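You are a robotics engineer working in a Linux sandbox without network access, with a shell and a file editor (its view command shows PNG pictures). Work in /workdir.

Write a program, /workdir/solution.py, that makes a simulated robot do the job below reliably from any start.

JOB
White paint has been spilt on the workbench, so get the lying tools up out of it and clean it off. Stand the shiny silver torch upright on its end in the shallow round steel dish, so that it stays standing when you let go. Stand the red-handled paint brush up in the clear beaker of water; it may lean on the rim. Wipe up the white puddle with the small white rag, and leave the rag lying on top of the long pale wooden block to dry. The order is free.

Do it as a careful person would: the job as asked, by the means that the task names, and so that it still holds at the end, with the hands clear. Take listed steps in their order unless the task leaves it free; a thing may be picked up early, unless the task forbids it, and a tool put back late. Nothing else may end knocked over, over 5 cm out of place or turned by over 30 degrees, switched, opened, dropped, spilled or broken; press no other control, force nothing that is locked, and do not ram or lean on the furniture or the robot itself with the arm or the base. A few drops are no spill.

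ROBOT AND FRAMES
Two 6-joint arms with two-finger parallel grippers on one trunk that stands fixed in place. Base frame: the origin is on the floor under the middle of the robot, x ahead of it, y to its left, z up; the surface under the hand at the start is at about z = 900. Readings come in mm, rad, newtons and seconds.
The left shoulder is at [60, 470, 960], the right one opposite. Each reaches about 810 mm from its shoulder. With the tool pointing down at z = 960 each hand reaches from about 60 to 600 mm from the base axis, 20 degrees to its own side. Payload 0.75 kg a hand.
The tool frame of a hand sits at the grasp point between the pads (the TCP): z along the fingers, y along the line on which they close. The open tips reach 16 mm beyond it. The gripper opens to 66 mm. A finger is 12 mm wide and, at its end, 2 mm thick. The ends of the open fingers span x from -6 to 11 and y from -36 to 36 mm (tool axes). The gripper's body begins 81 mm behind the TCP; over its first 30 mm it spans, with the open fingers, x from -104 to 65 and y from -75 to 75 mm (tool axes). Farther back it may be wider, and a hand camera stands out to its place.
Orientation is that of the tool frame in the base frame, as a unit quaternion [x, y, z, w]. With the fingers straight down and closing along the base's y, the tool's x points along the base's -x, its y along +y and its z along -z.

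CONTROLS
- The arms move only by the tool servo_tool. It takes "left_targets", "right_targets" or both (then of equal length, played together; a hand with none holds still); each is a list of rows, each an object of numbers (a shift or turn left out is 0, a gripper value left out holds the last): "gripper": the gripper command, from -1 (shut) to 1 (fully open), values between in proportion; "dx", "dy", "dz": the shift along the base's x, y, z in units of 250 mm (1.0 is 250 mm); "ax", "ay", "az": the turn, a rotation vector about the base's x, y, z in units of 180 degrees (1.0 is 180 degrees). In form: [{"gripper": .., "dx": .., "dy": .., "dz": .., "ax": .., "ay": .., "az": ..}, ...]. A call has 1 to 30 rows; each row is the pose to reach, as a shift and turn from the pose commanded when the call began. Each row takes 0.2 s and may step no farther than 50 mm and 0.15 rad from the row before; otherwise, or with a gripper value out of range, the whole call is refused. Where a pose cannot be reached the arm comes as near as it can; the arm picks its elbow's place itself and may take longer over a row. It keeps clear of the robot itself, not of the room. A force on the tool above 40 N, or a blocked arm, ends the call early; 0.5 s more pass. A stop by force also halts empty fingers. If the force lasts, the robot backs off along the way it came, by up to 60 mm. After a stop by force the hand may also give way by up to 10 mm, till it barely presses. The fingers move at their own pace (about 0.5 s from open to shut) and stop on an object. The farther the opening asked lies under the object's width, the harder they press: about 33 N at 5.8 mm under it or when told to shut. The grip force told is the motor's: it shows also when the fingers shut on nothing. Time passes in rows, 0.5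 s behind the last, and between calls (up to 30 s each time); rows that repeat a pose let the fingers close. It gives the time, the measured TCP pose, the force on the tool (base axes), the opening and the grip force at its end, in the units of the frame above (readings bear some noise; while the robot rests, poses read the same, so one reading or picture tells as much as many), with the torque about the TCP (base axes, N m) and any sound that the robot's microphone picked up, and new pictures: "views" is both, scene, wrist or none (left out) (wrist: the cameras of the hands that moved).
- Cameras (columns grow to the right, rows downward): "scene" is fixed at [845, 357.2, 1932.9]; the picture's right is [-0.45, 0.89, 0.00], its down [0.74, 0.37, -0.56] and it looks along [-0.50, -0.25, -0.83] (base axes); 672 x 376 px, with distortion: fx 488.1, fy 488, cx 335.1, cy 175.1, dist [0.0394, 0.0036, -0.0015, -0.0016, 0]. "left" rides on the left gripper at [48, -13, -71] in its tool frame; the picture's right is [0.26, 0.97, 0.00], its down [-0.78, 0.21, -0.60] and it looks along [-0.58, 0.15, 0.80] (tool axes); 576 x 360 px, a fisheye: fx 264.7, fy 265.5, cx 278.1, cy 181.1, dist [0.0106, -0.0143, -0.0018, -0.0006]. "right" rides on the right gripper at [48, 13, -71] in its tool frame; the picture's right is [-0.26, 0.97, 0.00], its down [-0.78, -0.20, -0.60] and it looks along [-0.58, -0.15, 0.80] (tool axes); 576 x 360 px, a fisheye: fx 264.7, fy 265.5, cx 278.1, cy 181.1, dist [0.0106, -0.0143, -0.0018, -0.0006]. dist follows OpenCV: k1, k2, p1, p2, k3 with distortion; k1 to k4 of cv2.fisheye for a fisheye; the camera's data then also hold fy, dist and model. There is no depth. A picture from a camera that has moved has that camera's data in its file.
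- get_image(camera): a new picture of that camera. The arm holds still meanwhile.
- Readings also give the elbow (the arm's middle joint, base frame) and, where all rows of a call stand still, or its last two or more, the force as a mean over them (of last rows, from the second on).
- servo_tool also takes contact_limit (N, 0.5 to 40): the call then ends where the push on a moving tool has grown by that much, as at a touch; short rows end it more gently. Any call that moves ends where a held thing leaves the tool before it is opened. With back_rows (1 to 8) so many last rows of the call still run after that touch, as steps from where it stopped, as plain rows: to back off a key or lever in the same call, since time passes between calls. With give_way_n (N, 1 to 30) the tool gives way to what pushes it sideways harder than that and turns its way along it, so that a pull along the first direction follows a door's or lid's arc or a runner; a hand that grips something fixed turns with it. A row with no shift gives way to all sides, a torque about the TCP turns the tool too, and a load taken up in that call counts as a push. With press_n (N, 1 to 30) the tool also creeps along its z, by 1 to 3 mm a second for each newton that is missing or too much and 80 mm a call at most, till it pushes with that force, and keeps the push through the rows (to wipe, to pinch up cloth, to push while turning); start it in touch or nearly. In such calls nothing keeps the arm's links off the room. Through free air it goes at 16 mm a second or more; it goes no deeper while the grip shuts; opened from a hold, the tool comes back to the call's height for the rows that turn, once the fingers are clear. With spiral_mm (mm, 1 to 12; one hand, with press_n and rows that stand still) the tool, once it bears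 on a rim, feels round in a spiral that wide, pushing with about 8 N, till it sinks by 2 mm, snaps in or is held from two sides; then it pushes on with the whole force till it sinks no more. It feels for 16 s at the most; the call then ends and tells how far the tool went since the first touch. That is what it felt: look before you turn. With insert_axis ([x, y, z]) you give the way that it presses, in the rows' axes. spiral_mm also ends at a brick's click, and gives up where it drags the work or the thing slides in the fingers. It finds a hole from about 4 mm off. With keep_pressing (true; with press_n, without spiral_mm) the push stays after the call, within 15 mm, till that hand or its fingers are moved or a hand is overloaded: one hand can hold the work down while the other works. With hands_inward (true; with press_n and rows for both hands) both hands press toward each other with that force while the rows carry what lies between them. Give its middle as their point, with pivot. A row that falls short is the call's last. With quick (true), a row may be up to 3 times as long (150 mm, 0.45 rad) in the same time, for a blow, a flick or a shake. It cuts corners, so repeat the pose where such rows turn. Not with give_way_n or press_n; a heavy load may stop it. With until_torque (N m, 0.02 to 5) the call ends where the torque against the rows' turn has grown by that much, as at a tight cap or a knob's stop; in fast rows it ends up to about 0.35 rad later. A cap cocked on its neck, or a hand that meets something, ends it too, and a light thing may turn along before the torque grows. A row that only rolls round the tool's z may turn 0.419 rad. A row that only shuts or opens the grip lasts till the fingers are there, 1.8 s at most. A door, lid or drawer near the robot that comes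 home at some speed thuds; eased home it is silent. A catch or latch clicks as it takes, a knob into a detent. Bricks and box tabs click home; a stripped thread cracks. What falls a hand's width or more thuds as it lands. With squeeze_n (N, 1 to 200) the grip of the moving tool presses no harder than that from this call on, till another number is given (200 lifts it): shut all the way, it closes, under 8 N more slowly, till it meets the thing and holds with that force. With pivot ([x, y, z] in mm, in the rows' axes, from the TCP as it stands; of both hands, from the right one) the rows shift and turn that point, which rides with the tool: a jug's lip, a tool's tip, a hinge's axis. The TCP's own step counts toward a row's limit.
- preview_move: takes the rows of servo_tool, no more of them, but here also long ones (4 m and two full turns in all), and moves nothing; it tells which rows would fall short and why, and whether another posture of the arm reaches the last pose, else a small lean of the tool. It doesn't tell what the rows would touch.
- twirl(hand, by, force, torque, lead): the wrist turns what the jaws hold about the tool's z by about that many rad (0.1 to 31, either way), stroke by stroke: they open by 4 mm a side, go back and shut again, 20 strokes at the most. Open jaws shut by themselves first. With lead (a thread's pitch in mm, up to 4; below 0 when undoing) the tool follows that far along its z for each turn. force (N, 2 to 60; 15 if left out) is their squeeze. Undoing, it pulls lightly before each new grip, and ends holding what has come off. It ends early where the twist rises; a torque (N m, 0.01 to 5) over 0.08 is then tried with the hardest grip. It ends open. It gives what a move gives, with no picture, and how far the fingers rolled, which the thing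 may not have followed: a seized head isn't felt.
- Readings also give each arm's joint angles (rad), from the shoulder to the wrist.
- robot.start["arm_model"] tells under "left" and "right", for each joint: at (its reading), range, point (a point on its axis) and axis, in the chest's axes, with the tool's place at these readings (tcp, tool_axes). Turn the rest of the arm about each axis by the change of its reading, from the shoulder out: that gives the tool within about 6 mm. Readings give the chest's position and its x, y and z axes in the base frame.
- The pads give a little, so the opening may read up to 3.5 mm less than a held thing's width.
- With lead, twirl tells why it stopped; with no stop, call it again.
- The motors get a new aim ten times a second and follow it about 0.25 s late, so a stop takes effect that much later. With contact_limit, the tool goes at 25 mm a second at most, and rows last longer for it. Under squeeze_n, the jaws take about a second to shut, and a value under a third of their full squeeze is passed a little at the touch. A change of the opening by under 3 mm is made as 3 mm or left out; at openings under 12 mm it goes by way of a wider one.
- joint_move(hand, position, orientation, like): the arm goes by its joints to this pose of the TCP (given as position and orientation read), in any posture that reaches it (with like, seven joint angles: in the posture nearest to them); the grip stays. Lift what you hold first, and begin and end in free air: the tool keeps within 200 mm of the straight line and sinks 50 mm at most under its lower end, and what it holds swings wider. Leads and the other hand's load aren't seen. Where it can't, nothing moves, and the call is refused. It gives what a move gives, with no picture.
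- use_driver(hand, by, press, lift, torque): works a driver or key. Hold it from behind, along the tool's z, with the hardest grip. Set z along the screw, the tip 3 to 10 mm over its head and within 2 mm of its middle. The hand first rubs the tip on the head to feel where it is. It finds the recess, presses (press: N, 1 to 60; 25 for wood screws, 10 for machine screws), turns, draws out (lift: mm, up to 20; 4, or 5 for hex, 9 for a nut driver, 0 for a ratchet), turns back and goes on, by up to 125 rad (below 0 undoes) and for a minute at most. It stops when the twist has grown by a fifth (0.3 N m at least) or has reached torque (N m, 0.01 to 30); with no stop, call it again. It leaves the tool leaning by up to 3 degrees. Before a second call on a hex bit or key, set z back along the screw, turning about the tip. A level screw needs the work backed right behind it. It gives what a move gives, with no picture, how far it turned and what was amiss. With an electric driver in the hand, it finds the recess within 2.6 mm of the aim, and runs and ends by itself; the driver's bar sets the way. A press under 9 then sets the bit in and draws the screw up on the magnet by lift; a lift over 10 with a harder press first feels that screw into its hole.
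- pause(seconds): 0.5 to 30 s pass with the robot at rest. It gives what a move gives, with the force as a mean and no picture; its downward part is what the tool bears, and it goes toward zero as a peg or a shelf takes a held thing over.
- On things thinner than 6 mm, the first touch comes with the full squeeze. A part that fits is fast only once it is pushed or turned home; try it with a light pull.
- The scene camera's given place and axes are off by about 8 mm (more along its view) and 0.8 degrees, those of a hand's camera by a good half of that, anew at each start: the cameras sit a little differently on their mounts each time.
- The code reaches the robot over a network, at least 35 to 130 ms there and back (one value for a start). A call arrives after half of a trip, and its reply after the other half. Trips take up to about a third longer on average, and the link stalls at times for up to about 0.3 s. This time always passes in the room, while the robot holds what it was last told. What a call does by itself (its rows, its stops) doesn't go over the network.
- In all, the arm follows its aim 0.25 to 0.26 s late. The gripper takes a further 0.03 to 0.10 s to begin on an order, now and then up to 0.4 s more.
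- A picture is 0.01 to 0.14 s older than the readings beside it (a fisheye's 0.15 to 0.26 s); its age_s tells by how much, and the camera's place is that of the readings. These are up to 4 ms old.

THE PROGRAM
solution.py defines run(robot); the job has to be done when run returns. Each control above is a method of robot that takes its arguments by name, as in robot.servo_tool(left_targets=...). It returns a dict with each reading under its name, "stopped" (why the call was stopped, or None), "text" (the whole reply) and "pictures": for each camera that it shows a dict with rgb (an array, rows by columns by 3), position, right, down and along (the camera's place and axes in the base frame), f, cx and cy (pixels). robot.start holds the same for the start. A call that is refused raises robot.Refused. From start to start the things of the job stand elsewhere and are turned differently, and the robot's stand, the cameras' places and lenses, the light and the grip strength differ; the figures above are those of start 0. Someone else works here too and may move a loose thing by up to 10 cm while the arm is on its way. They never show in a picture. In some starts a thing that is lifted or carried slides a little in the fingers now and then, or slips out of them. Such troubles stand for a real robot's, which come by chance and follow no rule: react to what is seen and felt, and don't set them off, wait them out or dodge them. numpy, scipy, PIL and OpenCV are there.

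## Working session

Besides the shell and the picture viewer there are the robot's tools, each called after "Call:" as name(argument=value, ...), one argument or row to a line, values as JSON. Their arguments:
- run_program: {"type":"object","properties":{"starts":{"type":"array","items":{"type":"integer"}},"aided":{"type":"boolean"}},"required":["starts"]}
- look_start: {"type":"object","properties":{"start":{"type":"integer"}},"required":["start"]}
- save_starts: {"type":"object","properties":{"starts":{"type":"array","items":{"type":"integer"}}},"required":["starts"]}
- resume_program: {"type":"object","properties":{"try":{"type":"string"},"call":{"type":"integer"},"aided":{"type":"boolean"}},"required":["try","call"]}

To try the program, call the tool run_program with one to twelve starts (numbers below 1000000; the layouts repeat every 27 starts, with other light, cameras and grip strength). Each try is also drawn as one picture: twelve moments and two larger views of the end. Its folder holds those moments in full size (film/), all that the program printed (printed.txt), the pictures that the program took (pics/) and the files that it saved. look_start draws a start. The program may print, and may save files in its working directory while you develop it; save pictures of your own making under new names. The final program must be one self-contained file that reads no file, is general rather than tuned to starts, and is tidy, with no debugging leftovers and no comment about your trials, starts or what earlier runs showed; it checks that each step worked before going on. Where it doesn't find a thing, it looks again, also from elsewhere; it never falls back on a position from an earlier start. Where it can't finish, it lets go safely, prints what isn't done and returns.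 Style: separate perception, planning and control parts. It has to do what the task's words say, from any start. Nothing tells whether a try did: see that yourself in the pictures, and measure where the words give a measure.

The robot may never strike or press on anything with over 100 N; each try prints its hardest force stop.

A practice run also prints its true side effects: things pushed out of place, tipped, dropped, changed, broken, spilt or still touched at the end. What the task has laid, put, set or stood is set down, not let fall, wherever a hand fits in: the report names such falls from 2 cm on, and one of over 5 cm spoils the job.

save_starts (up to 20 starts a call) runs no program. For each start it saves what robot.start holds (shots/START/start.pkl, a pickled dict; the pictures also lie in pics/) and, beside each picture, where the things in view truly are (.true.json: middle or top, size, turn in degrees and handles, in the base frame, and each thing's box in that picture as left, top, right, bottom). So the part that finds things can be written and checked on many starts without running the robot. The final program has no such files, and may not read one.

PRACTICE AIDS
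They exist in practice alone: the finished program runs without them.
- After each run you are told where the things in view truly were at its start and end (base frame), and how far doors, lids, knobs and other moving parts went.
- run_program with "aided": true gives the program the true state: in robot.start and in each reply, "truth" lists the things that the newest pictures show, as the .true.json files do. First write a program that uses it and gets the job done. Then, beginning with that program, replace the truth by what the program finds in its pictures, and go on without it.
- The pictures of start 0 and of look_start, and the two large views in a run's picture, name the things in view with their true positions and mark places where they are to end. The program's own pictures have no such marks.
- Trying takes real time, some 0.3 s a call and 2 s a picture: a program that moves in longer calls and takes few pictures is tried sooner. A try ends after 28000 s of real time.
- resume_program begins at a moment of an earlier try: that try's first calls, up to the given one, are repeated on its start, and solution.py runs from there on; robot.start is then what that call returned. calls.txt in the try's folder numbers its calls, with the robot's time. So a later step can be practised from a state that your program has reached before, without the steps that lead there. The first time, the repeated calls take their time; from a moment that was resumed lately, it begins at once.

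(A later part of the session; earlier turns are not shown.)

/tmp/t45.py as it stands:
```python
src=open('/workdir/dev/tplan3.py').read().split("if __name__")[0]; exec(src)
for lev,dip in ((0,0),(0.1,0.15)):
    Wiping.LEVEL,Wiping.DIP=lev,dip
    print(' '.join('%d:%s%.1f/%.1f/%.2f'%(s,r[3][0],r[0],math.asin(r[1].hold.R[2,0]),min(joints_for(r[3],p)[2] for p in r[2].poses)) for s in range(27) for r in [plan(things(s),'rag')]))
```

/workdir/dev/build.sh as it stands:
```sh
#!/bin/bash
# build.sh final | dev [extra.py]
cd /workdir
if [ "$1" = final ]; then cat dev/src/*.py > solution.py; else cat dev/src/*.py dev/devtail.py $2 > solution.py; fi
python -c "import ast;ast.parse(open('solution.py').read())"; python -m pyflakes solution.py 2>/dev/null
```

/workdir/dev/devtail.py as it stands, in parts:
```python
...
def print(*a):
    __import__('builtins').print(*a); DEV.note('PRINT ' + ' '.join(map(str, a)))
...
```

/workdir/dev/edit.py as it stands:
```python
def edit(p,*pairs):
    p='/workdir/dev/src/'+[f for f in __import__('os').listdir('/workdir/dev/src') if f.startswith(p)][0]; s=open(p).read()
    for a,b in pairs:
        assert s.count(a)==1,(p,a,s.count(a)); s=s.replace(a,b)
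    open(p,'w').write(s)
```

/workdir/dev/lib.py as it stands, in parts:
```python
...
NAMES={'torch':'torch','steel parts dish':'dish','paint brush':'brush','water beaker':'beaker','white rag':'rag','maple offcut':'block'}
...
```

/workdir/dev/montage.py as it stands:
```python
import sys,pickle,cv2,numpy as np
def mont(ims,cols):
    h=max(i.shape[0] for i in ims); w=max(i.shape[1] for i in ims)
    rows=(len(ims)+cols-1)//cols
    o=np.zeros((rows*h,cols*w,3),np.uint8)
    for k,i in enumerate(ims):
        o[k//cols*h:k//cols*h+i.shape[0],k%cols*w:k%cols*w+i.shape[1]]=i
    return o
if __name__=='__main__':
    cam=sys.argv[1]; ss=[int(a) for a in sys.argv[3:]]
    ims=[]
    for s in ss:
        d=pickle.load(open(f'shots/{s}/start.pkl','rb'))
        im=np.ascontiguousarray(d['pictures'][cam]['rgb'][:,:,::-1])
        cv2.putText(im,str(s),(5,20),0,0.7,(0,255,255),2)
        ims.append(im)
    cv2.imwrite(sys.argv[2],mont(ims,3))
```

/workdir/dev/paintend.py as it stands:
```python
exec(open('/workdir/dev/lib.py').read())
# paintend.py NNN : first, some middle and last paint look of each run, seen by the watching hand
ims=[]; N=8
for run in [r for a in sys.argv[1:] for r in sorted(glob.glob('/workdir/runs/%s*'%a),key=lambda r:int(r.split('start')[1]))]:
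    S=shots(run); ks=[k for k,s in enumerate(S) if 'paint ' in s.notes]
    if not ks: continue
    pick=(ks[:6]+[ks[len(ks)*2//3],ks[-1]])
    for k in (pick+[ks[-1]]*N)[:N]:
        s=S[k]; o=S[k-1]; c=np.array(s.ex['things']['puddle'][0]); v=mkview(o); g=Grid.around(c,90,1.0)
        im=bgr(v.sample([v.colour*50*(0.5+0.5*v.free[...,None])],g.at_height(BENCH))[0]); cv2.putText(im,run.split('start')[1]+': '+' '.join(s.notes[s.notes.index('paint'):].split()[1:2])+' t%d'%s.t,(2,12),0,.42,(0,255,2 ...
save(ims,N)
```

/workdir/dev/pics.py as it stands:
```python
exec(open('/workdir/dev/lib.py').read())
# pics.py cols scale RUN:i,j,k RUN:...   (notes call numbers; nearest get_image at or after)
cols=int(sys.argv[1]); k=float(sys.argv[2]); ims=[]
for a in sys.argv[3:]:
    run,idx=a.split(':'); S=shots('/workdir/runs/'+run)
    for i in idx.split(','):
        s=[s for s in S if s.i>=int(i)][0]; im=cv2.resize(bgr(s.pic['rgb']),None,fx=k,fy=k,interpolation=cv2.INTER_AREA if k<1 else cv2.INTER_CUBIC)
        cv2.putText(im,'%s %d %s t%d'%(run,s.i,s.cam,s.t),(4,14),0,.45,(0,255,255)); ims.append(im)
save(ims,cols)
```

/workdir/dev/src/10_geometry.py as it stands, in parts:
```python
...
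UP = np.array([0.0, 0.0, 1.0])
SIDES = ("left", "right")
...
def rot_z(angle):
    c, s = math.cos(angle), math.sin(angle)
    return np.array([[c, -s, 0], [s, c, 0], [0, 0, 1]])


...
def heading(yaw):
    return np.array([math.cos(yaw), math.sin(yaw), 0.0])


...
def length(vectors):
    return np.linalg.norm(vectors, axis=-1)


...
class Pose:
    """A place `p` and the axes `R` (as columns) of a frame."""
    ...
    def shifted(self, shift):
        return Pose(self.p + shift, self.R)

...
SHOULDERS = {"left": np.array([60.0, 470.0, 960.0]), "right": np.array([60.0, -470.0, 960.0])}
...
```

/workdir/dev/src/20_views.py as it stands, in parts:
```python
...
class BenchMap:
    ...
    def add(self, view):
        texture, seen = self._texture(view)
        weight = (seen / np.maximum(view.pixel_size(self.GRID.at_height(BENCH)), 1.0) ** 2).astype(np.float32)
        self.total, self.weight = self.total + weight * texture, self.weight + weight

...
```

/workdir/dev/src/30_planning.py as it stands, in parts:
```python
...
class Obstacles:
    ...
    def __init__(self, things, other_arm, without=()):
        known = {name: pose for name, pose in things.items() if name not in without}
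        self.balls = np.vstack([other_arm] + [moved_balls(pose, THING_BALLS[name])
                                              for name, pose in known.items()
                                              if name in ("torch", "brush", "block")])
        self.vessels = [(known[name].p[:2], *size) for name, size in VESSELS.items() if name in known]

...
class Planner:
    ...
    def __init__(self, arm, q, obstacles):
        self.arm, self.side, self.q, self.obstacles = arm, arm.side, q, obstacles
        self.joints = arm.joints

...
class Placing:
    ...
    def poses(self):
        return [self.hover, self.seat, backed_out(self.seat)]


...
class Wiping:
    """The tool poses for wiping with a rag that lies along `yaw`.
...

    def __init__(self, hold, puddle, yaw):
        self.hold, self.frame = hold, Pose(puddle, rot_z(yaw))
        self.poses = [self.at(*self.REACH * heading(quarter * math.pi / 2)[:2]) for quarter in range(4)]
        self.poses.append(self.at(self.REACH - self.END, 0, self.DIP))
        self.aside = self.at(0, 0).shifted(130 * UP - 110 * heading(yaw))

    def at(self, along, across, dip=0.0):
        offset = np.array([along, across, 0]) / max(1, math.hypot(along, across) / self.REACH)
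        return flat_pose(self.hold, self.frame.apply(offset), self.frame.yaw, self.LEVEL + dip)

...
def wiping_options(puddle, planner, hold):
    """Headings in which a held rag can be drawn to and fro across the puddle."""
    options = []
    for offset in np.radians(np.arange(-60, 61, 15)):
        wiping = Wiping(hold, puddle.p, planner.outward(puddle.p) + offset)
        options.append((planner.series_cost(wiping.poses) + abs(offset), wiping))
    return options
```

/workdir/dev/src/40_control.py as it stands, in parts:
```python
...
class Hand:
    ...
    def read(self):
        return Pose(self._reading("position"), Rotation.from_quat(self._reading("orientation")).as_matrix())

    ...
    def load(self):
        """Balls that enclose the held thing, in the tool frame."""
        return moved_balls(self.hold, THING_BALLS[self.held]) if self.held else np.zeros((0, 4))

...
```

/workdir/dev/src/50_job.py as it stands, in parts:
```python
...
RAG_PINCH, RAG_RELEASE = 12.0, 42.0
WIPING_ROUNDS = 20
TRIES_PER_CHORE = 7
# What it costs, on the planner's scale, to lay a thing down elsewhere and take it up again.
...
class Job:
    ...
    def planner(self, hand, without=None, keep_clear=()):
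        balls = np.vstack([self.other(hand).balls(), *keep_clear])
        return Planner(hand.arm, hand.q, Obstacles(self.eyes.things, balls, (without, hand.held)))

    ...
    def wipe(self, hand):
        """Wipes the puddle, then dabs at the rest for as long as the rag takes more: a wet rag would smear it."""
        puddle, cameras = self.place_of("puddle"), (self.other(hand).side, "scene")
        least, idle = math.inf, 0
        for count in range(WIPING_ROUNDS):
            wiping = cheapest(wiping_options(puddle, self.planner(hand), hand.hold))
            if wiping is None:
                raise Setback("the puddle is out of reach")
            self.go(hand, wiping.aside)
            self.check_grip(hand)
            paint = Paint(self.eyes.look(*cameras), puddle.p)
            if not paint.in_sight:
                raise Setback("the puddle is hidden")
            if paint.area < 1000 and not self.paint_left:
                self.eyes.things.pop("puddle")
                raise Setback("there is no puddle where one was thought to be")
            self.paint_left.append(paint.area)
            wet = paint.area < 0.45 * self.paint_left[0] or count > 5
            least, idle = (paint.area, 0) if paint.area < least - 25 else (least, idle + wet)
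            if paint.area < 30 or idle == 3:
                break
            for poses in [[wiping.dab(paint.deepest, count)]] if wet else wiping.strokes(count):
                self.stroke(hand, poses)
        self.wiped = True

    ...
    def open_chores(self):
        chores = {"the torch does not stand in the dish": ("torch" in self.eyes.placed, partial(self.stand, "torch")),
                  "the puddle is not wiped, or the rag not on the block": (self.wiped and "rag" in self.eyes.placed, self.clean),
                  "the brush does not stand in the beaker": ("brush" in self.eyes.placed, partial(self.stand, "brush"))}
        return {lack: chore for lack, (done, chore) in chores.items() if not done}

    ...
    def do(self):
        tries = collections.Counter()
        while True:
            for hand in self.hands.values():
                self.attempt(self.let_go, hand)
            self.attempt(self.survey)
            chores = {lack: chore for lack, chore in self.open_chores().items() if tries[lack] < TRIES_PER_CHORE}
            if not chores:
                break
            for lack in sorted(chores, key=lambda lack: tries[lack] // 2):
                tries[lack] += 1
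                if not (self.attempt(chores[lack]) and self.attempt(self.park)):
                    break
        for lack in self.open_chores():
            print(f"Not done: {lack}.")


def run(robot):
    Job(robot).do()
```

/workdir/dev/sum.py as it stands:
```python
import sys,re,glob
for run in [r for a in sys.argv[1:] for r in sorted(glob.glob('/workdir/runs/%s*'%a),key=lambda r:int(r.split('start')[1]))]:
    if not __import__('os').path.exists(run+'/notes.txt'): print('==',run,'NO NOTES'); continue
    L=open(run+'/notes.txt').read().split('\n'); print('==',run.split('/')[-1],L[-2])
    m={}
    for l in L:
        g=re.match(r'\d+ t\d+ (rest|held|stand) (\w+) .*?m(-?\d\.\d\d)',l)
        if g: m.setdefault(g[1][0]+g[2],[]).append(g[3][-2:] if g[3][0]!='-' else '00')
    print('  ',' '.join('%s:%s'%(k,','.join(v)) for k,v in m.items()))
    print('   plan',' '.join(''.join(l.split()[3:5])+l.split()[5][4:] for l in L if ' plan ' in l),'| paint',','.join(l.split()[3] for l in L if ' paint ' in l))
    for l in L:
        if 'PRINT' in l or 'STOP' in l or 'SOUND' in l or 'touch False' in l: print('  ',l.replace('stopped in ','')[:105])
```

```bash
cd /workdir; cat > dev/t46.py <<'E'
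exec(open('/workdir/dev/lib.py').read())
# which things were moved by the other person, and when
for run in sorted(glob.glob('/workdir/runs/03[4-9]_*')+glob.glob('/workdir/runs/040*')):
    try: log=pickle.load(open(run+'/log.pkl','rb'))
    except Exception: continue
    last={}; out=[]; gripped=set(); st={}
    for i,(n,k,r,ex) in enumerate(log):
        st={**st,**{a:b for a,b in r.items() if a in('left_position','right_position','clock')}}
        for s,h in ex.get('holds',{}).items(): gripped.add(h[0])
        for t in r.get('truth') or []:
            if t['name'] in NAMES:
                m=NAMES[t['name']]; p=np.array(t['centre'])
                if m in last and m not in gripped and length(p-last[m][0])>12 and p[2]<last[m][0][2]+5:
                    out.append('%s %s t%d-%d d%.0f'%(m,(p-last[m][0])[:2].astype(int),last[m][1],st['clock'],min(length(p-st[s+'_position']) for s in SIDES)))
                last[m]=(p,st['clock'])
    print(run.split('/')[-1],'; '.join(out))
E
python dev/t46.py | grep " ." | cut -c1-200
```

```text
035_start13 rag [-121 -152] t118-122 d21
035_start14 torch [-25  59] t35-36 d131
035_start8 rag [ -97 -146] t125-129 d10
036_start1 torch [-6 71] t35-40 d137
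036_start10 brush [-44  54] t215-217 d60
036_start13 torch [ -8 -21] t47-49 d79; rag [-134 -123] t155-158 d20
036_start16 torch [11 42] t32-36 d112; torch [ 5 27] t36-37 d137
036_start6 brush [-43 -40] t304-306 d75; brush [-10  -9] t306-307 d76
038_start22 torch [ 10 -68] t36-39 d144
039_start21 torch [-48  28] t33-36 d86
039_start24 beaker [-12   5] t286-288 d168; dish [11  3] t457-458 d114
039_start25 torch [ 8 64] t35-39 d51
040_start49 brush [-10  -2] t940-942 d91
```

```bash
cd /workdir; python - <<'E'
import sys; sys.path.insert(0,'dev')
from edit import edit
edit('30',('''    def __init__(self, hold, puddle, yaw):
        self.hold, self.frame = hold, Pose(puddle, rot_z(yaw))
        self.poses = [self.at(*self.REACH * heading(quarter * math.pi / 2)[:2]) for quarter in range(4)]
        self.poses.append(self.at(self.REACH - self.END, 0, self.DIP))
        self.aside = self.at(0, 0).shifted(130 * UP - 110 * heading(yaw))
''','''    def __init__(self, side, hold, puddle, yaw):
        self.hold, self.frame = hold, Pose(puddle, rot_z(yaw))
        # Clear of the view of the puddle, yet over the bench in case the rag falls.
        self.aside = self.at(0, 0).shifted((15, math.copysign(120, SHOULDERS[side][1]), 130))
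        self.poses = [self.aside, self.at(self.REACH - self.END, 0, self.DIP),
                      *(self.at(*self.REACH * heading(quarter * math.pi / 2)[:2]) for quarter in range(4))]
'''),('Wiping(hold, puddle.p, planner','Wiping(planner.side, hold, puddle.p, planner'))
edit('50',('''        for lack in self.open_chores():
            print(f"Not done: {lack}.")
''','''        for lack in self.open_chores():
            print(f"Not done: {lack}.")
        if self.wiped and self.paint_left[-1] >= SPECK:
            print(f"The rag took no more paint: {self.paint_left[-1] / self.paint_left[0]:.0%} of the puddle's area is left.")
'''),('paint.area < 30 or','paint.area < SPECK or'),('WIPING_ROUNDS = 20\n','WIPING_ROUNDS = 24\nSPECK = 30.0  # so many square mm of paint count as none\n'))
E
sed -i 's/for lev,dip in ((0,0),(0.1,0.15)):/for lev,dip in ((0.1,0.15),):/' /tmp/t45.py; python /tmp/t45.py; dev/build.sh dev
```

```text
0:l4.0/0.5/1.00 1:l2.1/0.7/1.15 2:l1.7/0.6/1.16 3:l5.7/0.7/1.13 4:l1.9/0.7/1.15 5:l7.2/0.7/0.92 6:l1.9/0.7/1.15 7:l1.9/0.6/1.15 8:l1.9/0.7/1.15 9:l2.7/0.6/0.99 10:l3.9/0.7/0.99 11:l2.9/0.7/0.95 12:l3.3/0.6/0.97 13:l8.4/0.6/0.97 14:l2.5/0.6/0.99 15:l3.6/0.7/0.96 16:l8.9/0.8/0.74 17:l2.8/0.7/0.95 18:l1.8/0.7/1.15 19:l4.4/0.6/0.78 20:l3.8/0.7/1.07 21:l3.8/0.7/0.96 22:l3.4/0.7/0.92 23:l1.6/0.6/1.16 24:l2.8/0.7/1.23 25:l3.4/0.7/1.07 26:l3.3/0.7/0.99
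```

Call:
run_program(
  starts=[45,50,51,52,53,43],
  aided=true,
)

```text
start 45: the program ran to its end; ended at 1047 s after 438 calls; force stops 0; side effects: none; picture: runs/044_start45/film.png
truly, at the start (base frame, mm): torch middle [455.0, 114.0, 922.0], turned -89.0 degrees; steel parts dish middle [598.0, 99.0, 921.0], turned 101.0 degrees; paint brush middle [428.0, -389.0, 908.0], turned 176.0 degrees; water beaker middle [512.0, -140.0, 960.0], turned -21.0 degrees; white rag middle [545.0, 241.0, 903.0], its own corners [[492.0, 257.0, 903.0], [564.0, 193.0, 903.0], [597.0, 223.0, 903.0], [525.0, 287.0, 903.0]], 100% lying open; maple offcut middle [390.0, 522.0, 910.0], turned -20.0 degrees; guitar neck middle [154.0, -771.0, 992.0], turned -21.0 degrees; inner neck holder bar middle [209.0, -807.0, 1020.0], turned to -0.0 degrees (shut 0.0, open 110.0); sanding block middle [578.0, -539.0, 910.0], turned -42.0 degrees; sixth tuning peg middle [-14.0, -662.0, 975.0], turned to 0.0 degrees (shut 0.0, open 360.0); high E guitar string middle [274.0, -824.0, 944.0]; B guitar string middle [250.0, -821.0, 941.0]; outer neck holder bar middle [45.0, -746.0, 980.0], turned to 0.6 degrees (shut 0.0, open 110.0); G guitar string middle [232.0, -815.0, 933.0]; D guitar string middle [227.0, -820.0, 930.0]; A guitar string middle [232.0, -833.0, 932.0]
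truly, at the end (base frame, mm): torch middle [595.0, 102.0, 996.0], turned 7.0 degrees; steel parts dish middle [598.0, 99.0, 921.0], turned 101.0 degrees; paint brush middle [537.0, -133.0, 1002.0], turned -164.0 degrees; water beaker middle [512.0, -140.0, 960.0], turned -21.0 degrees; white rag middle [376.0, 524.0, 925.0], its own corners [[350.0, 508.0, 923.0], [404.0, 489.0, 923.0], [424.0, 527.0, 923.0], [367.0, 548.0, 922.0]], 87% lying open; maple offcut middle [390.0, 522.0, 910.0], turned -20.0 degrees; guitar neck middle [154.0, -771.0, 992.0], turned -21.0 degrees; inner neck holder bar middle [209.0, -807.0, 1020.0], turned to -0.0 degrees (shut 0.0, open 110.0); old bridge plate middle [550.0, 500.0, 906.0], turned -90.0 degrees; sixth tuning peg middle [-14.0, -662.0, 975.0], turned to 0.0 degrees (shut 0.0, open 360.0); outer neck holder bar middle [45.0, -746.0, 980.0], turned to 0.6 degrees (shut 0.0, open 110.0); sanding block middle [578.0, -539.0, 910.0], turned -42.0 degrees; high E guitar string middle [274.0, -824.0, 944.0]; B guitar string middle [250.0, -821.0, 941.0]; G guitar string middle [232.0, -815.0, 933.0]; fifth tuning peg middle [-49.0, -651.0, 966.0], turned to 0.0 degrees (shut 0.0, open 360.0)
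truly, parts that move: inner neck holder bar turns from 0 (shut) to 110 (open) degrees: -0 at the start, -0 to -0 on the way, -0 at the end; sixth tuning peg turns from 0 (shut) to 360 (open) degrees: 0 at the start, 0 to 0 on the way, 0 at the end; outer neck holder bar turns from 0 (shut) to 110 (open) degrees: 0.6 at the start, 0.6 to 0.6 on the way, 0.6 at the end; fifth tuning peg turns from 0 (shut) to 360 (open) degrees: 0 at the start, 0 to 0 on the way, 0 at the end; cleaner start key slides from 0 (shut) to 2 (open) mm: -0 at the start, -0 to -0 on the way, -0 at the end; cleaner lid turns from 0 (shut) to 105 (open) degrees: -0 at the start, -0 to -0 on the way, -0 at the end; buffing wheel turns from 0 (shut) to 360 (open) degrees: 0 at the start, 0 to 0 on the way, 0 at the end; kitchen scale tare button slides from 0 (shut) to 2 (open) mm: -0 at the start, -0 to -0 on the way, -0 at the end
The rag took no more paint: 18% of the puddle's area is left.

start 50: the program ran to its end; ended at 650 s after 304 calls; force stops 0; side effects: none; picture: runs/044_start50/film.png
truly, at the start (base frame, mm): torch middle [319.0, 249.0, 922.0], turned 155.0 degrees; steel parts dish middle [577.0, 94.0, 921.0], turned 19.0 degrees; paint brush middle [335.0, -325.0, 908.0], turned -2.0 degrees; water beaker middle [460.0, -70.0, 960.0], turned -90.0 degrees; white rag middle [495.0, 241.0, 903.0], its own corners [[442.0, 257.0, 903.0], [514.0, 193.0, 903.0], [547.0, 223.0, 903.0], [475.0, 287.0, 903.0]], 100% lying open; maple offcut middle [362.0, 436.0, 910.0], turned -26.0 degrees; sanding block middle [528.0, -539.0, 910.0], turned -42.0 degrees; inner neck holder bar middle [159.0, -807.0, 1020.0], turned to -0.0 degrees (shut 0.0,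 open 110.0); guitar neck middle [104.0, -771.0, 992.0], turned -21.0 degrees; black meter plug middle [597.0, -670.0, 967.0], turned -86.0 degrees; red meter plug middle [606.0, -688.0, 967.0], turned -86.0 degrees; high E guitar string middle [224.0, -824.0, 944.0]; B guitar string middle [200.0, -821.0, 941.0]; G guitar string middle [182.0, -815.0, 933.0]; neck screw middle [516.0, -741.0, 903.0], turned -110.0 degrees; spare knob middle [654.0, -524.0, 912.0], turned -50.0 degrees
truly, at the end (base frame, mm): torch middle [572.0, 96.0, 996.0], turned 12.0 degrees; steel parts dish middle [577.0, 94.0, 921.0], turned 19.0 degrees; paint brush middle [469.0, -45.0, 1002.0], turned -110.0 degrees; water beaker middle [460.0, -70.0, 960.0], turned -90.0 degrees; white rag middle [359.0, 438.0, 925.0], its own corners [[311.0, 438.0, 923.0], [380.0, 401.0, 923.0], [406.0, 431.0, 923.0], [335.0, 473.0, 922.0]], 76% lying open; maple offcut middle [362.0, 436.0, 910.0], turned -26.0 degrees; old bridge plate middle [500.0, 500.0, 906.0], turned -90.0 degrees; sanding block middle [528.0, -539.0, 910.0], turned -42.0 degrees; inner neck holder bar middle [159.0, -807.0, 1020.0], turned to -0.0 degrees (shut 0.0, open 110.0); guitar neck middle [104.0, -771.0, 992.0], turned -21.0 degrees; dull control plate middle [590.0, 480.0, 901.0], turned -95.0 degrees; black meter plug middle [597.0, -670.0, 967.0], turned -86.0 degrees; high E guitar string middle [224.0, -824.0, 944.0]; B guitar string middle [200.0, -821.0, 941.0]
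truly, parts that move: inner neck holder bar turns from 0 (shut) to 110 (open) degrees: -0 at the start, -0 to -0 on the way, -0 at the end; buffing wheel turns from 0 (shut) to 360 (open) degrees: 0 at the start, 0 to 0 on the way, 0 at the end; buffer power key slides from 0 (shut) to 2 (open) mm: -0 at the start, -0 to -0 on the way, -0 at the end; cleaner start key slides from 0 (shut) to 2 (open) mm: -0 at the start, -0 to -0 on the way, -0 at the end; cleaner lid turns from 0 (shut) to 105 (open) degrees: -0 at the start, -0 to -0 on the way, -0 at the end; kitchen scale tare button slides from 0 (shut) to 2 (open) mm: -0 at the start, -0 to -0 on the way, -0 at the end; peg winder handle turns from 0 (shut) to 360 (open) degrees: 0 at the start, 0 to 0 on the way, 0 at the end; multimeter dial turns from 0 (shut) to 180 (open) degrees: 0 at the start, 0 to 0 on the way, 0 at the end
The rag took no more paint: 15% of the puddle's area is left.

start 51: the program ran to its end; ended at 760 s after 350 calls; force stops 0; side effects: none; picture: runs/044_start51/film.png
truly, at the start (base frame, mm): torch middle [338.0, 192.0, 922.0], turned 160.0 degrees; steel parts dish middle [568.0, 112.0, 921.0], turned 91.0 degrees; paint brush middle [445.0, -305.0, 908.0], turned 72.0 degrees; water beaker middle [438.0, -54.0, 960.0], turned 74.0 degrees; white rag middle [495.0, 241.0, 903.0], its own corners [[442.0, 257.0, 903.0], [514.0, 193.0, 903.0], [547.0, 223.0, 903.0], [475.0, 287.0, 903.0]], 100% lying open; maple offcut middle [397.0, 492.0, 910.0], turned -119.0 degrees; sanding block middle [528.0, -539.0, 910.0], turned -42.0 degrees; inner neck holder bar middle [159.0, -807.0, 1020.0], turned to -0.0 degrees (shut 0.0, open 110.0); guitar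 neck middle [104.0, -771.0, 992.0], turned -21.0 degrees; black meter plug middle [597.0, -670.0, 967.0], turned -86.0 degrees; red meter plug middle [606.0, -688.0, 967.0], turned -86.0 degrees; high E guitar string middle [224.0, -824.0, 944.0]; B guitar string middle [200.0, -821.0, 941.0]; G guitar string middle [182.0, -815.0, 933.0]; small screwdriver middle [634.0, -624.0, 906.0], turned 4.0 degrees; spare knob middle [654.0, -524.0, 912.0], turned -50.0 degrees
truly, at the end (base frame, mm): torch middle [562.0, 110.0, 996.0], turned 19.0 degrees; steel parts dish middle [568.0, 112.0, 921.0], turned 91.0 degrees; paint brush middle [464.0, -47.0, 1002.0], turned -166.0 degrees; water beaker middle [438.0, -54.0, 960.0], turned 74.0 degrees; white rag middle [396.0, 484.0, 924.0], its own corners [[400.0, 436.0, 923.0], [435.0, 505.0, 923.0], [402.0, 534.0, 923.0], [361.0, 456.0, 923.0]], 95% lying open; maple offcut middle [397.0, 492.0, 910.0], turned -119.0 degrees; old bridge plate middle [500.0, 500.0, 906.0], turned -90.0 degrees; sanding block middle [528.0, -539.0, 910.0], turned -42.0 degrees; inner neck holder bar middle [159.0, -807.0, 1020.0], turned to -0.0 degrees (shut 0.0, open 110.0); guitar neck middle [104.0, -771.0, 992.0], turned -21.0 degrees; high E guitar string middle [224.0, -824.0, 944.0]; B guitar string middle [200.0, -821.0, 941.0]; dull control plate middle [590.0, 480.0, 901.0], turned -95.0 degrees; black meter plug middle [597.0, -670.0, 967.0], turned -86.0 degrees; G guitar string middle [182.0, -815.0, 933.0]; outer neck holder bar middle [-5.0, -746.0, 980.0], turned to 0.6 degrees (shut 0.0, open 110.0)
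truly, parts that move: inner neck holder bar turns from 0 (shut) to 110 (open) degrees: -0 at the start, -0 to -0 on the way, -0 at the end; buffing wheel turns from 0 (shut) to 360 (open) degrees: 0 at the start, 0 to 0 on the way, 0 at the end; buffer power key slides from 0 (shut) to 2 (open) mm: -0 at the start, -0 to -0 on the way, -0 at the end; cleaner start key slides from 0 (shut) to 2 (open) mm: -0 at the start, -0 to -0 on the way, -0 at the end; cleaner lid turns from 0 (shut) to 105 (open) degrees: -0 at the start, -0 to -0 on the way, -0 at the end; outer neck holder bar turns from 0 (shut) to 110 (open) degrees: 0.6 at the start, 0.6 to 0.6 on the way, 0.6 at the end; red tool case lid turns from 0 (shut) to 115 (open) degrees: -0 at the start, -0 to -0 on the way, -0 at the end; multimeter dial turns from 0 (shut) to 180 (open) degrees: 0 at the start, 0 to 0 on the way, 0 at the end
The rag took no more paint: 10% of the puddle's area is left.

start 52: the program ran to its end; ended at 1070 s after 415 calls; force stops 0; side effects: none; picture: runs/044_start52/film.png
truly, at the start (base frame, mm): torch middle [386.0, 137.0, 922.0], turned -104.0 degrees; steel parts dish middle [540.0, 80.0, 921.0], turned -90.0 degrees; paint brush middle [409.0, -293.0, 908.0], turned 108.0 degrees; water beaker middle [518.0, -88.0, 960.0], turned 171.0 degrees; white rag middle [545.0, 241.0, 903.0], its own corners [[492.0, 257.0, 903.0], [564.0, 193.0, 903.0], [597.0, 223.0, 903.0], [525.0, 287.0, 903.0]], 100% lying open; maple offcut middle [323.0, 502.0, 910.0], turned 90.0 degrees; guitar neck middle [154.0, -771.0, 992.0], turned -21.0 degrees; inner neck holder bar middle [209.0, -807.0, 1020.0], turned to -0.0 degrees (shut 0.0, open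 110.0); sanding block middle [578.0, -539.0, 910.0], turned -42.0 degrees; high E guitar string middle [274.0, -824.0, 944.0]; B guitar string middle [250.0, -821.0, 941.0]; outer neck holder bar middle [45.0, -746.0, 980.0], turned to 0.6 degrees (shut 0.0, open 110.0); G guitar string middle [232.0, -815.0, 933.0]; D guitar string middle [227.0, -820.0, 930.0]; A guitar string middle [232.0, -833.0, 932.0]; low E guitar string middle [242.0, -842.0, 934.0]
truly, at the end (base frame, mm): torch middle [539.0, 82.0, 996.0], turned -9.0 degrees; steel parts dish middle [540.0, 80.0, 921.0], turned -90.0 degrees; paint brush middle [542.0, -77.0, 1002.0], turned -155.0 degrees; water beaker middle [518.0, -88.0, 960.0], turned 171.0 degrees; white rag middle [325.0, 512.0, 925.0], its own corners [[302.0, 551.0, 923.0], [302.0, 479.0, 923.0], [337.0, 467.0, 923.0], [344.0, 551.0, 923.0]], 81% lying open; maple offcut middle [323.0, 502.0, 910.0], turned 90.0 degrees; guitar neck middle [154.0, -771.0, 992.0], turned -21.0 degrees; inner neck holder bar middle [209.0, -807.0, 1020.0], turned to -0.0 degrees (shut 0.0, open 110.0); old bridge plate middle [550.0, 500.0, 906.0], turned -90.0 degrees; outer neck holder bar middle [45.0, -746.0, 980.0], turned to 0.6 degrees (shut 0.0, open 110.0); sanding block middle [578.0, -539.0, 910.0], turned -42.0 degrees; high E guitar string middle [274.0, -824.0, 944.0]; B guitar string middle [250.0, -821.0, 941.0]; G guitar string middle [232.0, -815.0, 933.0]
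truly, parts that move: inner neck holder bar turns from 0 (shut) to 110 (open) degrees: -0 at the start, -0 to -0 on the way, -0 at the end; outer neck holder bar turns from 0 (shut) to 110 (open) degrees: 0.6 at the start, 0.6 to 0.6 on the way, 0.6 at the end; cleaner start key slides from 0 (shut) to 2 (open) mm: -0 at the start, -0 to -0 on the way, -0 at the end; cleaner lid turns from 0 (shut) to 105 (open) degrees: -0 at the start, -0 to -0 on the way, -0 at the end; buffing wheel turns from 0 (shut) to 360 (open) degrees: 0 at the start, 0 to 0 on the way, 0 at the end; kitchen scale tare button slides from 0 (shut) to 2 (open) mm: -0 at the start, -0 to -0 on the way, -0 at the end; buffer power key slides from 0 (shut) to 2 (open) mm: -0 at the start, -0 to -0 on the way, -0 at the end; screwdriver case lid turns from 0 (shut) to 115 (open) degrees: -0 at the start, -0 to -0 on the way, -0 at the end
The rag took no more paint: 10% of the puddle's area is left.

start 53: the program ran to its end; ended at 758 s after 346 calls; force stops 0; side effects: none; picture: runs/044_start53/film.png
truly, at the start (base frame, mm): torch middle [354.0, 159.0, 922.0], turned 107.0 degrees; steel parts dish middle [556.0, 53.0, 921.0], turned 176.0 degrees; paint brush middle [460.0, -375.0, 908.0], turned -152.0 degrees; water beaker middle [388.0, -209.0, 960.0], turned -86.0 degrees; white rag middle [495.0, 191.0, 903.0], its own corners [[442.0, 207.0, 903.0], [514.0, 143.0, 903.0], [547.0, 173.0, 903.0], [475.0, 237.0, 903.0]], 100% lying open; maple offcut middle [392.0, 454.0, 910.0], turned 87.0 degrees; old bridge plate middle [500.0, 450.0, 906.0], turned -90.0 degrees; sanding block middle [528.0, -589.0, 910.0], turned -42.0 degrees; dull control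 plate middle [590.0, 430.0, 901.0], turned -95.0 degrees; black meter plug middle [597.0, -720.0, 967.0], turned -86.0 degrees; guitar neck middle [104.0, -821.0, 992.0], turned -21.0 degrees; spare knob middle [654.0, -574.0, 912.0], turned -50.0 degrees; red meter plug middle [606.0, -738.0, 967.0], turned -86.0 degrees
truly, at the end (base frame, mm): torch middle [555.0, 52.0, 996.0], turned -22.0 degrees; steel parts dish middle [556.0, 53.0, 921.0], turned 176.0 degrees; paint brush middle [402.0, -187.0, 1002.0], turned -123.0 degrees; water beaker middle [388.0, -209.0, 960.0], turned -86.0 degrees; white rag middle [391.0, 464.0, 926.0], its own corners [[373.0, 494.0, 923.0], [363.0, 437.0, 923.0], [399.0, 416.0, 923.0], [415.0, 495.0, 923.0]], 89% lying open; maple offcut middle [392.0, 454.0, 910.0], turned 87.0 degrees; old bridge plate middle [500.0, 450.0, 906.0], turned -90.0 degrees; sanding block middle [528.0, -589.0, 910.0], turned -42.0 degrees; dull control plate middle [590.0, 430.0, 901.0], turned -95.0 degrees; guitar neck middle [104.0, -821.0, 992.0], turned -21.0 degrees; inner neck holder bar middle [159.0, -857.0, 1020.0], turned to -0.0 degrees (shut 0.0, open 110.0)
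truly, parts that move: cleaner start key slides from 0 (shut) to 2 (open) mm: -0 at the start, -0 to -0 on the way, -0 at the end; cleaner lid turns from 0 (shut) to 105 (open) degrees: -0 at the start, -0 to -0 on the way, -0 at the end; buffing wheel turns from 0 (shut) to 360 (open) degrees: 0 at the start, 0 to 0 on the way, 0 at the end; buffer power key slides from 0 (shut) to 2 (open) mm: -0 at the start, -0 to -0 on the way, -0 at the end; kitchen scale tare button slides from 0 (shut) to 2 (open) mm: -0 at the start, -0 to -0 on the way, -0 at the end; peg winder handle turns from 0 (shut) to 360 (open) degrees: 0 at the start, 0 to 0 on the way, 0 at the end; screwdriver case lid turns from 0 (shut) to 115 (open) degrees: -0 at the start, -0 to -0 on the way, -0 at the end; inner neck holder bar turns from 0 (shut) to 110 (open) degrees: -0 at the start, -0 to -0 on the way, -0 at the end
The rag took no more paint: 7% of the puddle's area is left.

start 43: the program ran to its end; ended at 884 s after 436 calls; force stops 0; side effects: dish was pushed out of place; picture: runs/044_start43/film.png
truly, at the start (base frame, mm): torch middle [434.0, 257.0, 922.0], turned 127.0 degrees; steel parts dish middle [634.0, 44.0, 921.0], turned -10.0 degrees; paint brush middle [526.0, -329.0, 908.0], turned -75.0 degrees; water beaker middle [536.0, -124.0, 960.0], turned 74.0 degrees; white rag middle [595.0, 191.0, 903.0], its own corners [[542.0, 207.0, 903.0], [614.0, 143.0, 903.0], [647.0, 173.0, 903.0], [575.0, 237.0, 903.0]], 100% lying open; maple offcut middle [490.0, 446.0, 910.0], turned 93.0 degrees; guitar neck middle [204.0, -821.0, 992.0], turned -21.0 degrees; inner neck holder bar middle [259.0, -857.0, 1020.0], turned to -0.0 degrees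 (shut 0.0, open 110.0); outer neck holder bar middle [95.0, -796.0, 980.0], turned to 0.6 degrees (shut 0.0, open 110.0); sanding block middle [628.0, -589.0, 910.0], turned -42.0 degrees
truly, at the end (base frame, mm): torch middle [618.0, 69.0, 982.0], turned -32.0 degrees; steel parts dish middle [713.0, 39.0, 921.0], turned -31.0 degrees; paint brush middle [549.0, -101.0, 1002.0], turned -120.0 degrees; water beaker middle [536.0, -124.0, 960.0], turned 74.0 degrees; white rag middle [489.0, 459.0, 924.0], its own corners [[467.0, 504.0, 923.0], [466.0, 424.0, 923.0], [501.0, 412.0, 923.0], [510.0, 499.0, 923.0]], 93% lying open; maple offcut middle [490.0, 446.0, 910.0], turned 93.0 degrees; sixth tuning peg middle [36.0, -712.0, 975.0], turned to 0.0 degrees (shut 0.0, open 360.0); guitar neck middle [204.0, -821.0, 992.0], turned -21.0 degrees; inner neck holder bar middle [259.0, -857.0, 1020.0], turned to -0.0 degrees (shut 0.0, open 110.0); fifth tuning peg middle [1.0, -701.0, 966.0], turned to 0.0 degrees (shut 0.0, open 360.0); outer neck holder bar middle [95.0, -796.0, 980.0], turned to 0.6 degrees (shut 0.0, open 110.0); old bridge plate middle [600.0, 450.0, 906.0], turned -90.0 degrees
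truly, parts that move: inner neck holder bar turns from 0 (shut) to 110 (open) degrees: -0 at the start, -0 to -0 on the way, -0 at the end; outer neck holder bar turns from 0 (shut) to 110 (open) degrees: 0.6 at the start, 0.6 to 0.6 on the way, 0.6 at the end; buffing wheel turns from 0 (shut) to 360 (open) degrees: 0 at the start, 0 to 0 on the way, 0 at the end; cleaner lid turns from 0 (shut) to 105 (open) degrees: -0 at the start, -0 to -0 on the way, -0 at the end; cleaner start key slides from 0 (shut) to 2 (open) mm: -0 at the start, -0 to -0 on the way, -0 at the end; sixth tuning peg turns from 0 (shut) to 360 (open) degrees: 0 at the start, 0 to 0 on the way, 0 at the end; fifth tuning peg turns from 0 (shut) to 360 (open) degrees: 0 at the start, 0 to 0 on the way, 0 at the end; fourth tuning peg turns from 0 (shut) to 360 (open) degrees: 0 at the start, 0 to 0 on the way, 0 at the end
Setback: the torch is no longer in the fingers.
Setback: the torch is no longer in sight.
Setback: the torch was not found.
Setback: the torch was not found.
Setback: the torch is no longer in sight.
Setback: the torch was not found.
Setback: the dish was not found.
Not done: the torch does not stand in the dish.
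The rag took no more paint: 23% of the puddle's area is left.
```

```bash
cd /workdir; python dev/sum.py 044 | cut -c1-260; python dev/paintend.py 044
```

```text
== 044_start43 437 t884 END cpu 130 mem 451
   rdish:60,21,45,40,34,38,37,33,40,33,38 rtorch:68,67,35,32,33,35,36,53,09,05,06,37,33,36,33,33,50,39,31,29,32,31,32,47,43,35,34,34,36,36,53,07,05,07,33,32,33,32,31,44,46,43,35,35,34,37,37,53 rbeaker:50,47,49,44 rbrush:81,77,79,79 rblock:83,83,83,10,11,83,08,
   plan torchleft9.2 torchleft9.2 torchleft12.5 torchleft12.5 ragleft6.2 brushright2.3 brushright2.3 torchleft15.0 torchleft15.0 | paint 4480,4727,3616,2822,2124,1755,1192,1282,938,884,968,986,1040
   44 t64 PRINT Setback: the torch is no longer in the fingers.
   73 t124 PRINT Setback: the torch is no longer in sight.
   337 t726 PRINT Setback: the torch was not found.
   355 t745 PRINT Setback: the torch was not found.
   381 t802 PRINT Setback: the torch is no longer in sight.
   401 t827 PRINT Setback: the torch was not found.
   419 t856 PRINT Setback: the dish was not found.
   437 t884 PRINT Not done: the torch does not stand in the dish.
   437 t884 PRINT The rag took no more paint: 23% of the puddle's area is left.
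== 044_start45 439 t1047 END cpu 32 mem 383
   rdish:59,58 rtorch:70,74 rbeaker:44,44 rbrush:81,73 rblock:81,82 rrag:71,70,60,64 rpuddle:96 htorch:33,26,23 storch:31,29 hbrush:70,57,59,58 sbrush:73,64
   plan torchleft1.2 torchleft1.2 ragleft0.9 brushright2.1 brushright2.1 | paint 4286,3476,2860,2644,2187,2142,1879,1721,1638,1325,1159,1120,1055,1026,988,940,909,814,765,774,756,754
   439 t1047 PRINT The rag took no more paint: 18% of the puddle's area is left.
== 044_start50 305 t650 END cpu 29 mem 373
   rdish:59,55 rtorch:74,71 rbeaker:47,40 rbrush:73,80 rblock:80,70 rrag:79,72,77,79 rpuddle:97 htorch:28,26,26 storch:27,27 hbrush:74,59,58,59 sbrush:73,57
   plan torchleft4.1 torchleft4.1 ragleft0.9 brushright0.9 brushright0.9 | paint 4448,3771,2907,1933,1233,1015,756,700,668,644,695,648
   305 t650 PRINT The rag took no more paint: 15% of the puddle's area is left.
== 044_start51 351 t760 END cpu 28 mem 376
   rdish:60,55 rtorch:73,71 rbeaker:46,43 rbrush:79,79 rblock:83,71 rrag:78,69,78,79 rpuddle:91 htorch:28,29,28 storch:29,27 hbrush:76,62,61,63 sbrush:73,55
   plan torchleft4.9 torchleft4.9 ragleft1.8 brushright1.0 brushright1.0 | paint 4347,4329,4282,3323,2030,1708,1192,1046,720,502,410,405,396,434
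   351 t760 PRINT The rag took no more paint: 10% of the puddle's area is left.
== 044_start52 416 t1070 END cpu 33 mem 405
   rdish:61,56,56 rtorch:69,46,46,65,74 rbeaker:44,40 rbrush:79,70 rblock:81,81 rrag:78,69,75,78 rpuddle:93 htorch:35,26,26,25 storch:25,26 hbrush:73,58,60,59 sbrush:70,58
   plan torchleft1.2 torchleft1.2 torchleft1.1 ragleft0.9 brushright1.4 brushright1.4 | paint 4336,3823,2668,1667,1154,945,734,657,648,619,565,583,558,502,547,475,468,414,466,439,425
   416 t1070 PRINT The rag took no more paint: 10% of the puddle's area is left.
== 044_start53 347 t758 END cpu 31 mem 385
   rdish:59,59 rtorch:68,22,17,68,67 rbeaker:41,45 rbrush:79,78 rblock:82,78 rrag:65,65,59,71 rpuddle:86 htorch:35,33,33 storch:27,25 hbrush:67,61,60,58 sbrush:69,69
   plan torchleft8.9 torchright22.9 torchleft8.9 torchright22.9 torchleft24.5 ragleft2.5 brushright2.7 brushright2.7 | paint 3724,3974,2696,1685,1048,646,461,353,380,335,243,266,268,245
   79 t123 STOP row 2 (left hand): the held thing left the tool; the commanded pose is now the measured one
   347 t758 PRINT The rag took no more paint: 7% of the puddle's area is left.
```

View /workdir/view/m0.png

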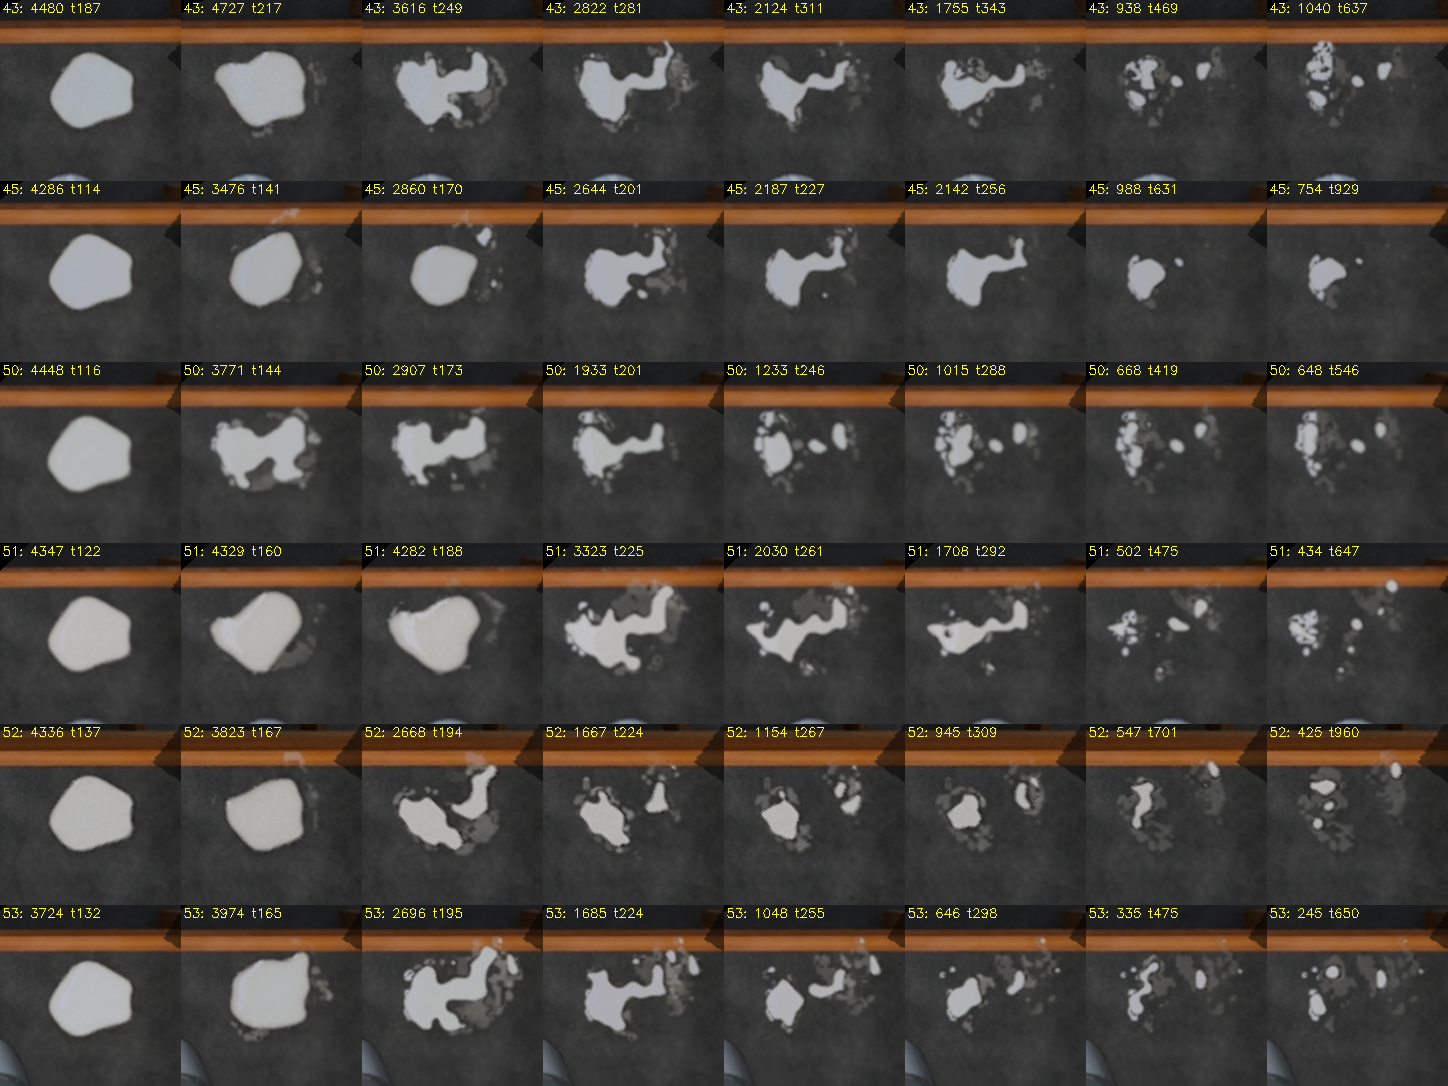

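```bash
cd /workdir; sed -n 1,40p runs/044_start43/notes.txt | cut -c1-150; sed -n '33,48p' runs/044_start43/calls.txt; python dev/pics.py 3 0.9 044_start43:35,42,43,44,47,51
```

```text
2 t2 grip 66.0 z1190.5 l F[-6  5 -9] g65.9/0.1
3 t2 grip 66.0 z1142.2 r F[-1  1 -1] g65.9/0.1
21 t22 rest dish n48 l0 m0.60 at[636  47 900] y0 t90 d[  2   3 -21] ty-10.0 tt0
21 t22 rest torch n48 l0 m0.68 at[436 258 919] y129 t-3 d[ 2  1 -3] ty127.0 tt0
21 t22 rest beaker n48 l0 m0.50 at[ 538 -122  900] y0 t90 d[  2   2 -60] ty74.0 tt0
21 t22 rest brush n48 l0 m0.81 at[ 532 -322  908] y-74 t-0 d[6 7 0] ty-75.0 tt0
21 t22 rest block n48 l0 m0.83 at[488 449 910] y93 t-0 d[-2  3  0] ty93.0 tt0
21 t22 rest rag n48 l0 m0.67 at[596 193 903] y139 t-0 d[1 2 0] tyNone ttNone
21 t22 rest puddle n48 l0 m0.94 at[ 415 -101  900] y0 t90
21 t22 plan torch left cost9.2 along0 tilt0.30
21 t22 plan torch left cost9.2 along0 tilt0.30
25 t42 rest torch n3 l0 m0.67 at[436 257 919] y127 t-3 d[ 2  0 -3] ty127.0 tt0
29 t46 close torch True at[436 257 919] y127 t-3 d[ 2  0 -3] ty127.0 tt0
33 t51 grip 0 z902.9 l F[10 -7 14] g26.2/32.7
37 t55 held torch m0.30 ch[-1.   1.3 -1.5][-0.3 -0.6 -0.2] at[437 256 991] y114 t-4 d[ 1  1 -1] ty114.0 tt4
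42 t64 reg left [-1  5 -1][ 0.7 -0.1  0.7] n44
44 t64 PRINT Setback: the torch is no longer in the fingers.
45 t66 grip 66.0 z1045.2 l F[ 1 -1 -5] g65.9/0.0
47 t69 grip 66.0 z1127.9 r F[-2 -1 -1] g65.9/0.1
65 t95 rest dish n3 l0 m0.21 at[672  65 900] y0 t90 d[-41  26 -21] ty-31.0 tt0
65 t95 rest dish n48 l0 m0.45 at[713  44 900] y0 t90 d[  0   5 -21] ty-31.0 tt0
65 t95 stand torch m0.06 at[665  17 996] y0 t90 d[ 47 -52  14] ty-32.0 tt93
65 t95 rest torch n25 l0 m0.35 at[825  94 919] y-80 t-3 d[207  25 -63] ty-32.0 tt93
65 t95 rest torch n25 l28 m0.32 at[802  86 947] y-74 t10 d[184  17 -35] ty-32.0 tt93
65 t95 rest torch n25 l29 m0.33 at[800  98 948] y-103 t-15 d[182  29 -34] ty-32.0 tt93
65 t95 rest torch n25 l19 m0.35 at[815  73 938] y-71 t13 d[197   4 -44] ty-32.0 tt93
65 t95 rest torch n25 l22 m0.36 at[803  94 941] y-100 t-19 d[185  25 -41] ty-32.0 tt93
65 t95 rest torch n48 l0 m0.53 at[242 236 919] y-84 t-3 d[-376  167  -63] ty-32.0 tt93
65 t95 rest beaker n3 l0 m0.47 at[ 537 -122  900] y0 t90 d[  1   2 -60] ty74.0 tt0
65 t95 rest brush n48 l0 m0.77 at[ 530 -322  908] y-74 t-0 d[4 7 0] ty-75.0 tt0
65 t95 rest block n3 l0 m0.83 at[488 449 910] y93 t-0 d[-2  3  0] ty93.0 tt0
65 t95 rest rag n48 l0 m0.66 at[596 194 903] y139 t-0 d[1 3 0] tyNone ttNone
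65 t95 plan torch left cost12.5 along0 tilt0.30
65 t95 plan torch left cost12.5 along0 tilt0.30
69 t120 rest torch n3 l0 m0.09 at[255 268 919] y-81 t-3 d[-363  199  -63] ty-32.0 tt93
73 t124 rest torch n3 l0 m0.05 at[264 208 919] y-94 t-3 d[-354  139  -63] ty-32.0 tt93
73 t124 rest torch n27 l0 m0.06 at[206 341 919] y89 t-3 d[-412  272  -63] ty-32.0 tt93
73 t124 PRINT Setback: the torch is no longer in sight.
74 t126 grip 66.0 z1122.3 l F[-5  8 -8] g65.9/0.1
75 t126 grip 66.0 z1136.3 r F[5 3 4] g65.9/0.0
33 52.2 s servo_tool
34 53.8 s servo_tool
35 54.8 s pause
36 54.9 s get_image
37 60.6 s servo_tool
38 61.5 s servo_tool
39 62.5 s servo_tool
40 63.6 s pause
41 63.6 s get_image
42 63.8 s get_image
43 64.1 s get_image
44 65.7 s servo_tool
45 67.7 s servo_tool
46 68.6 s servo_tool
47 74.0 s servo_tool
48 77.0 s servo_tool
```

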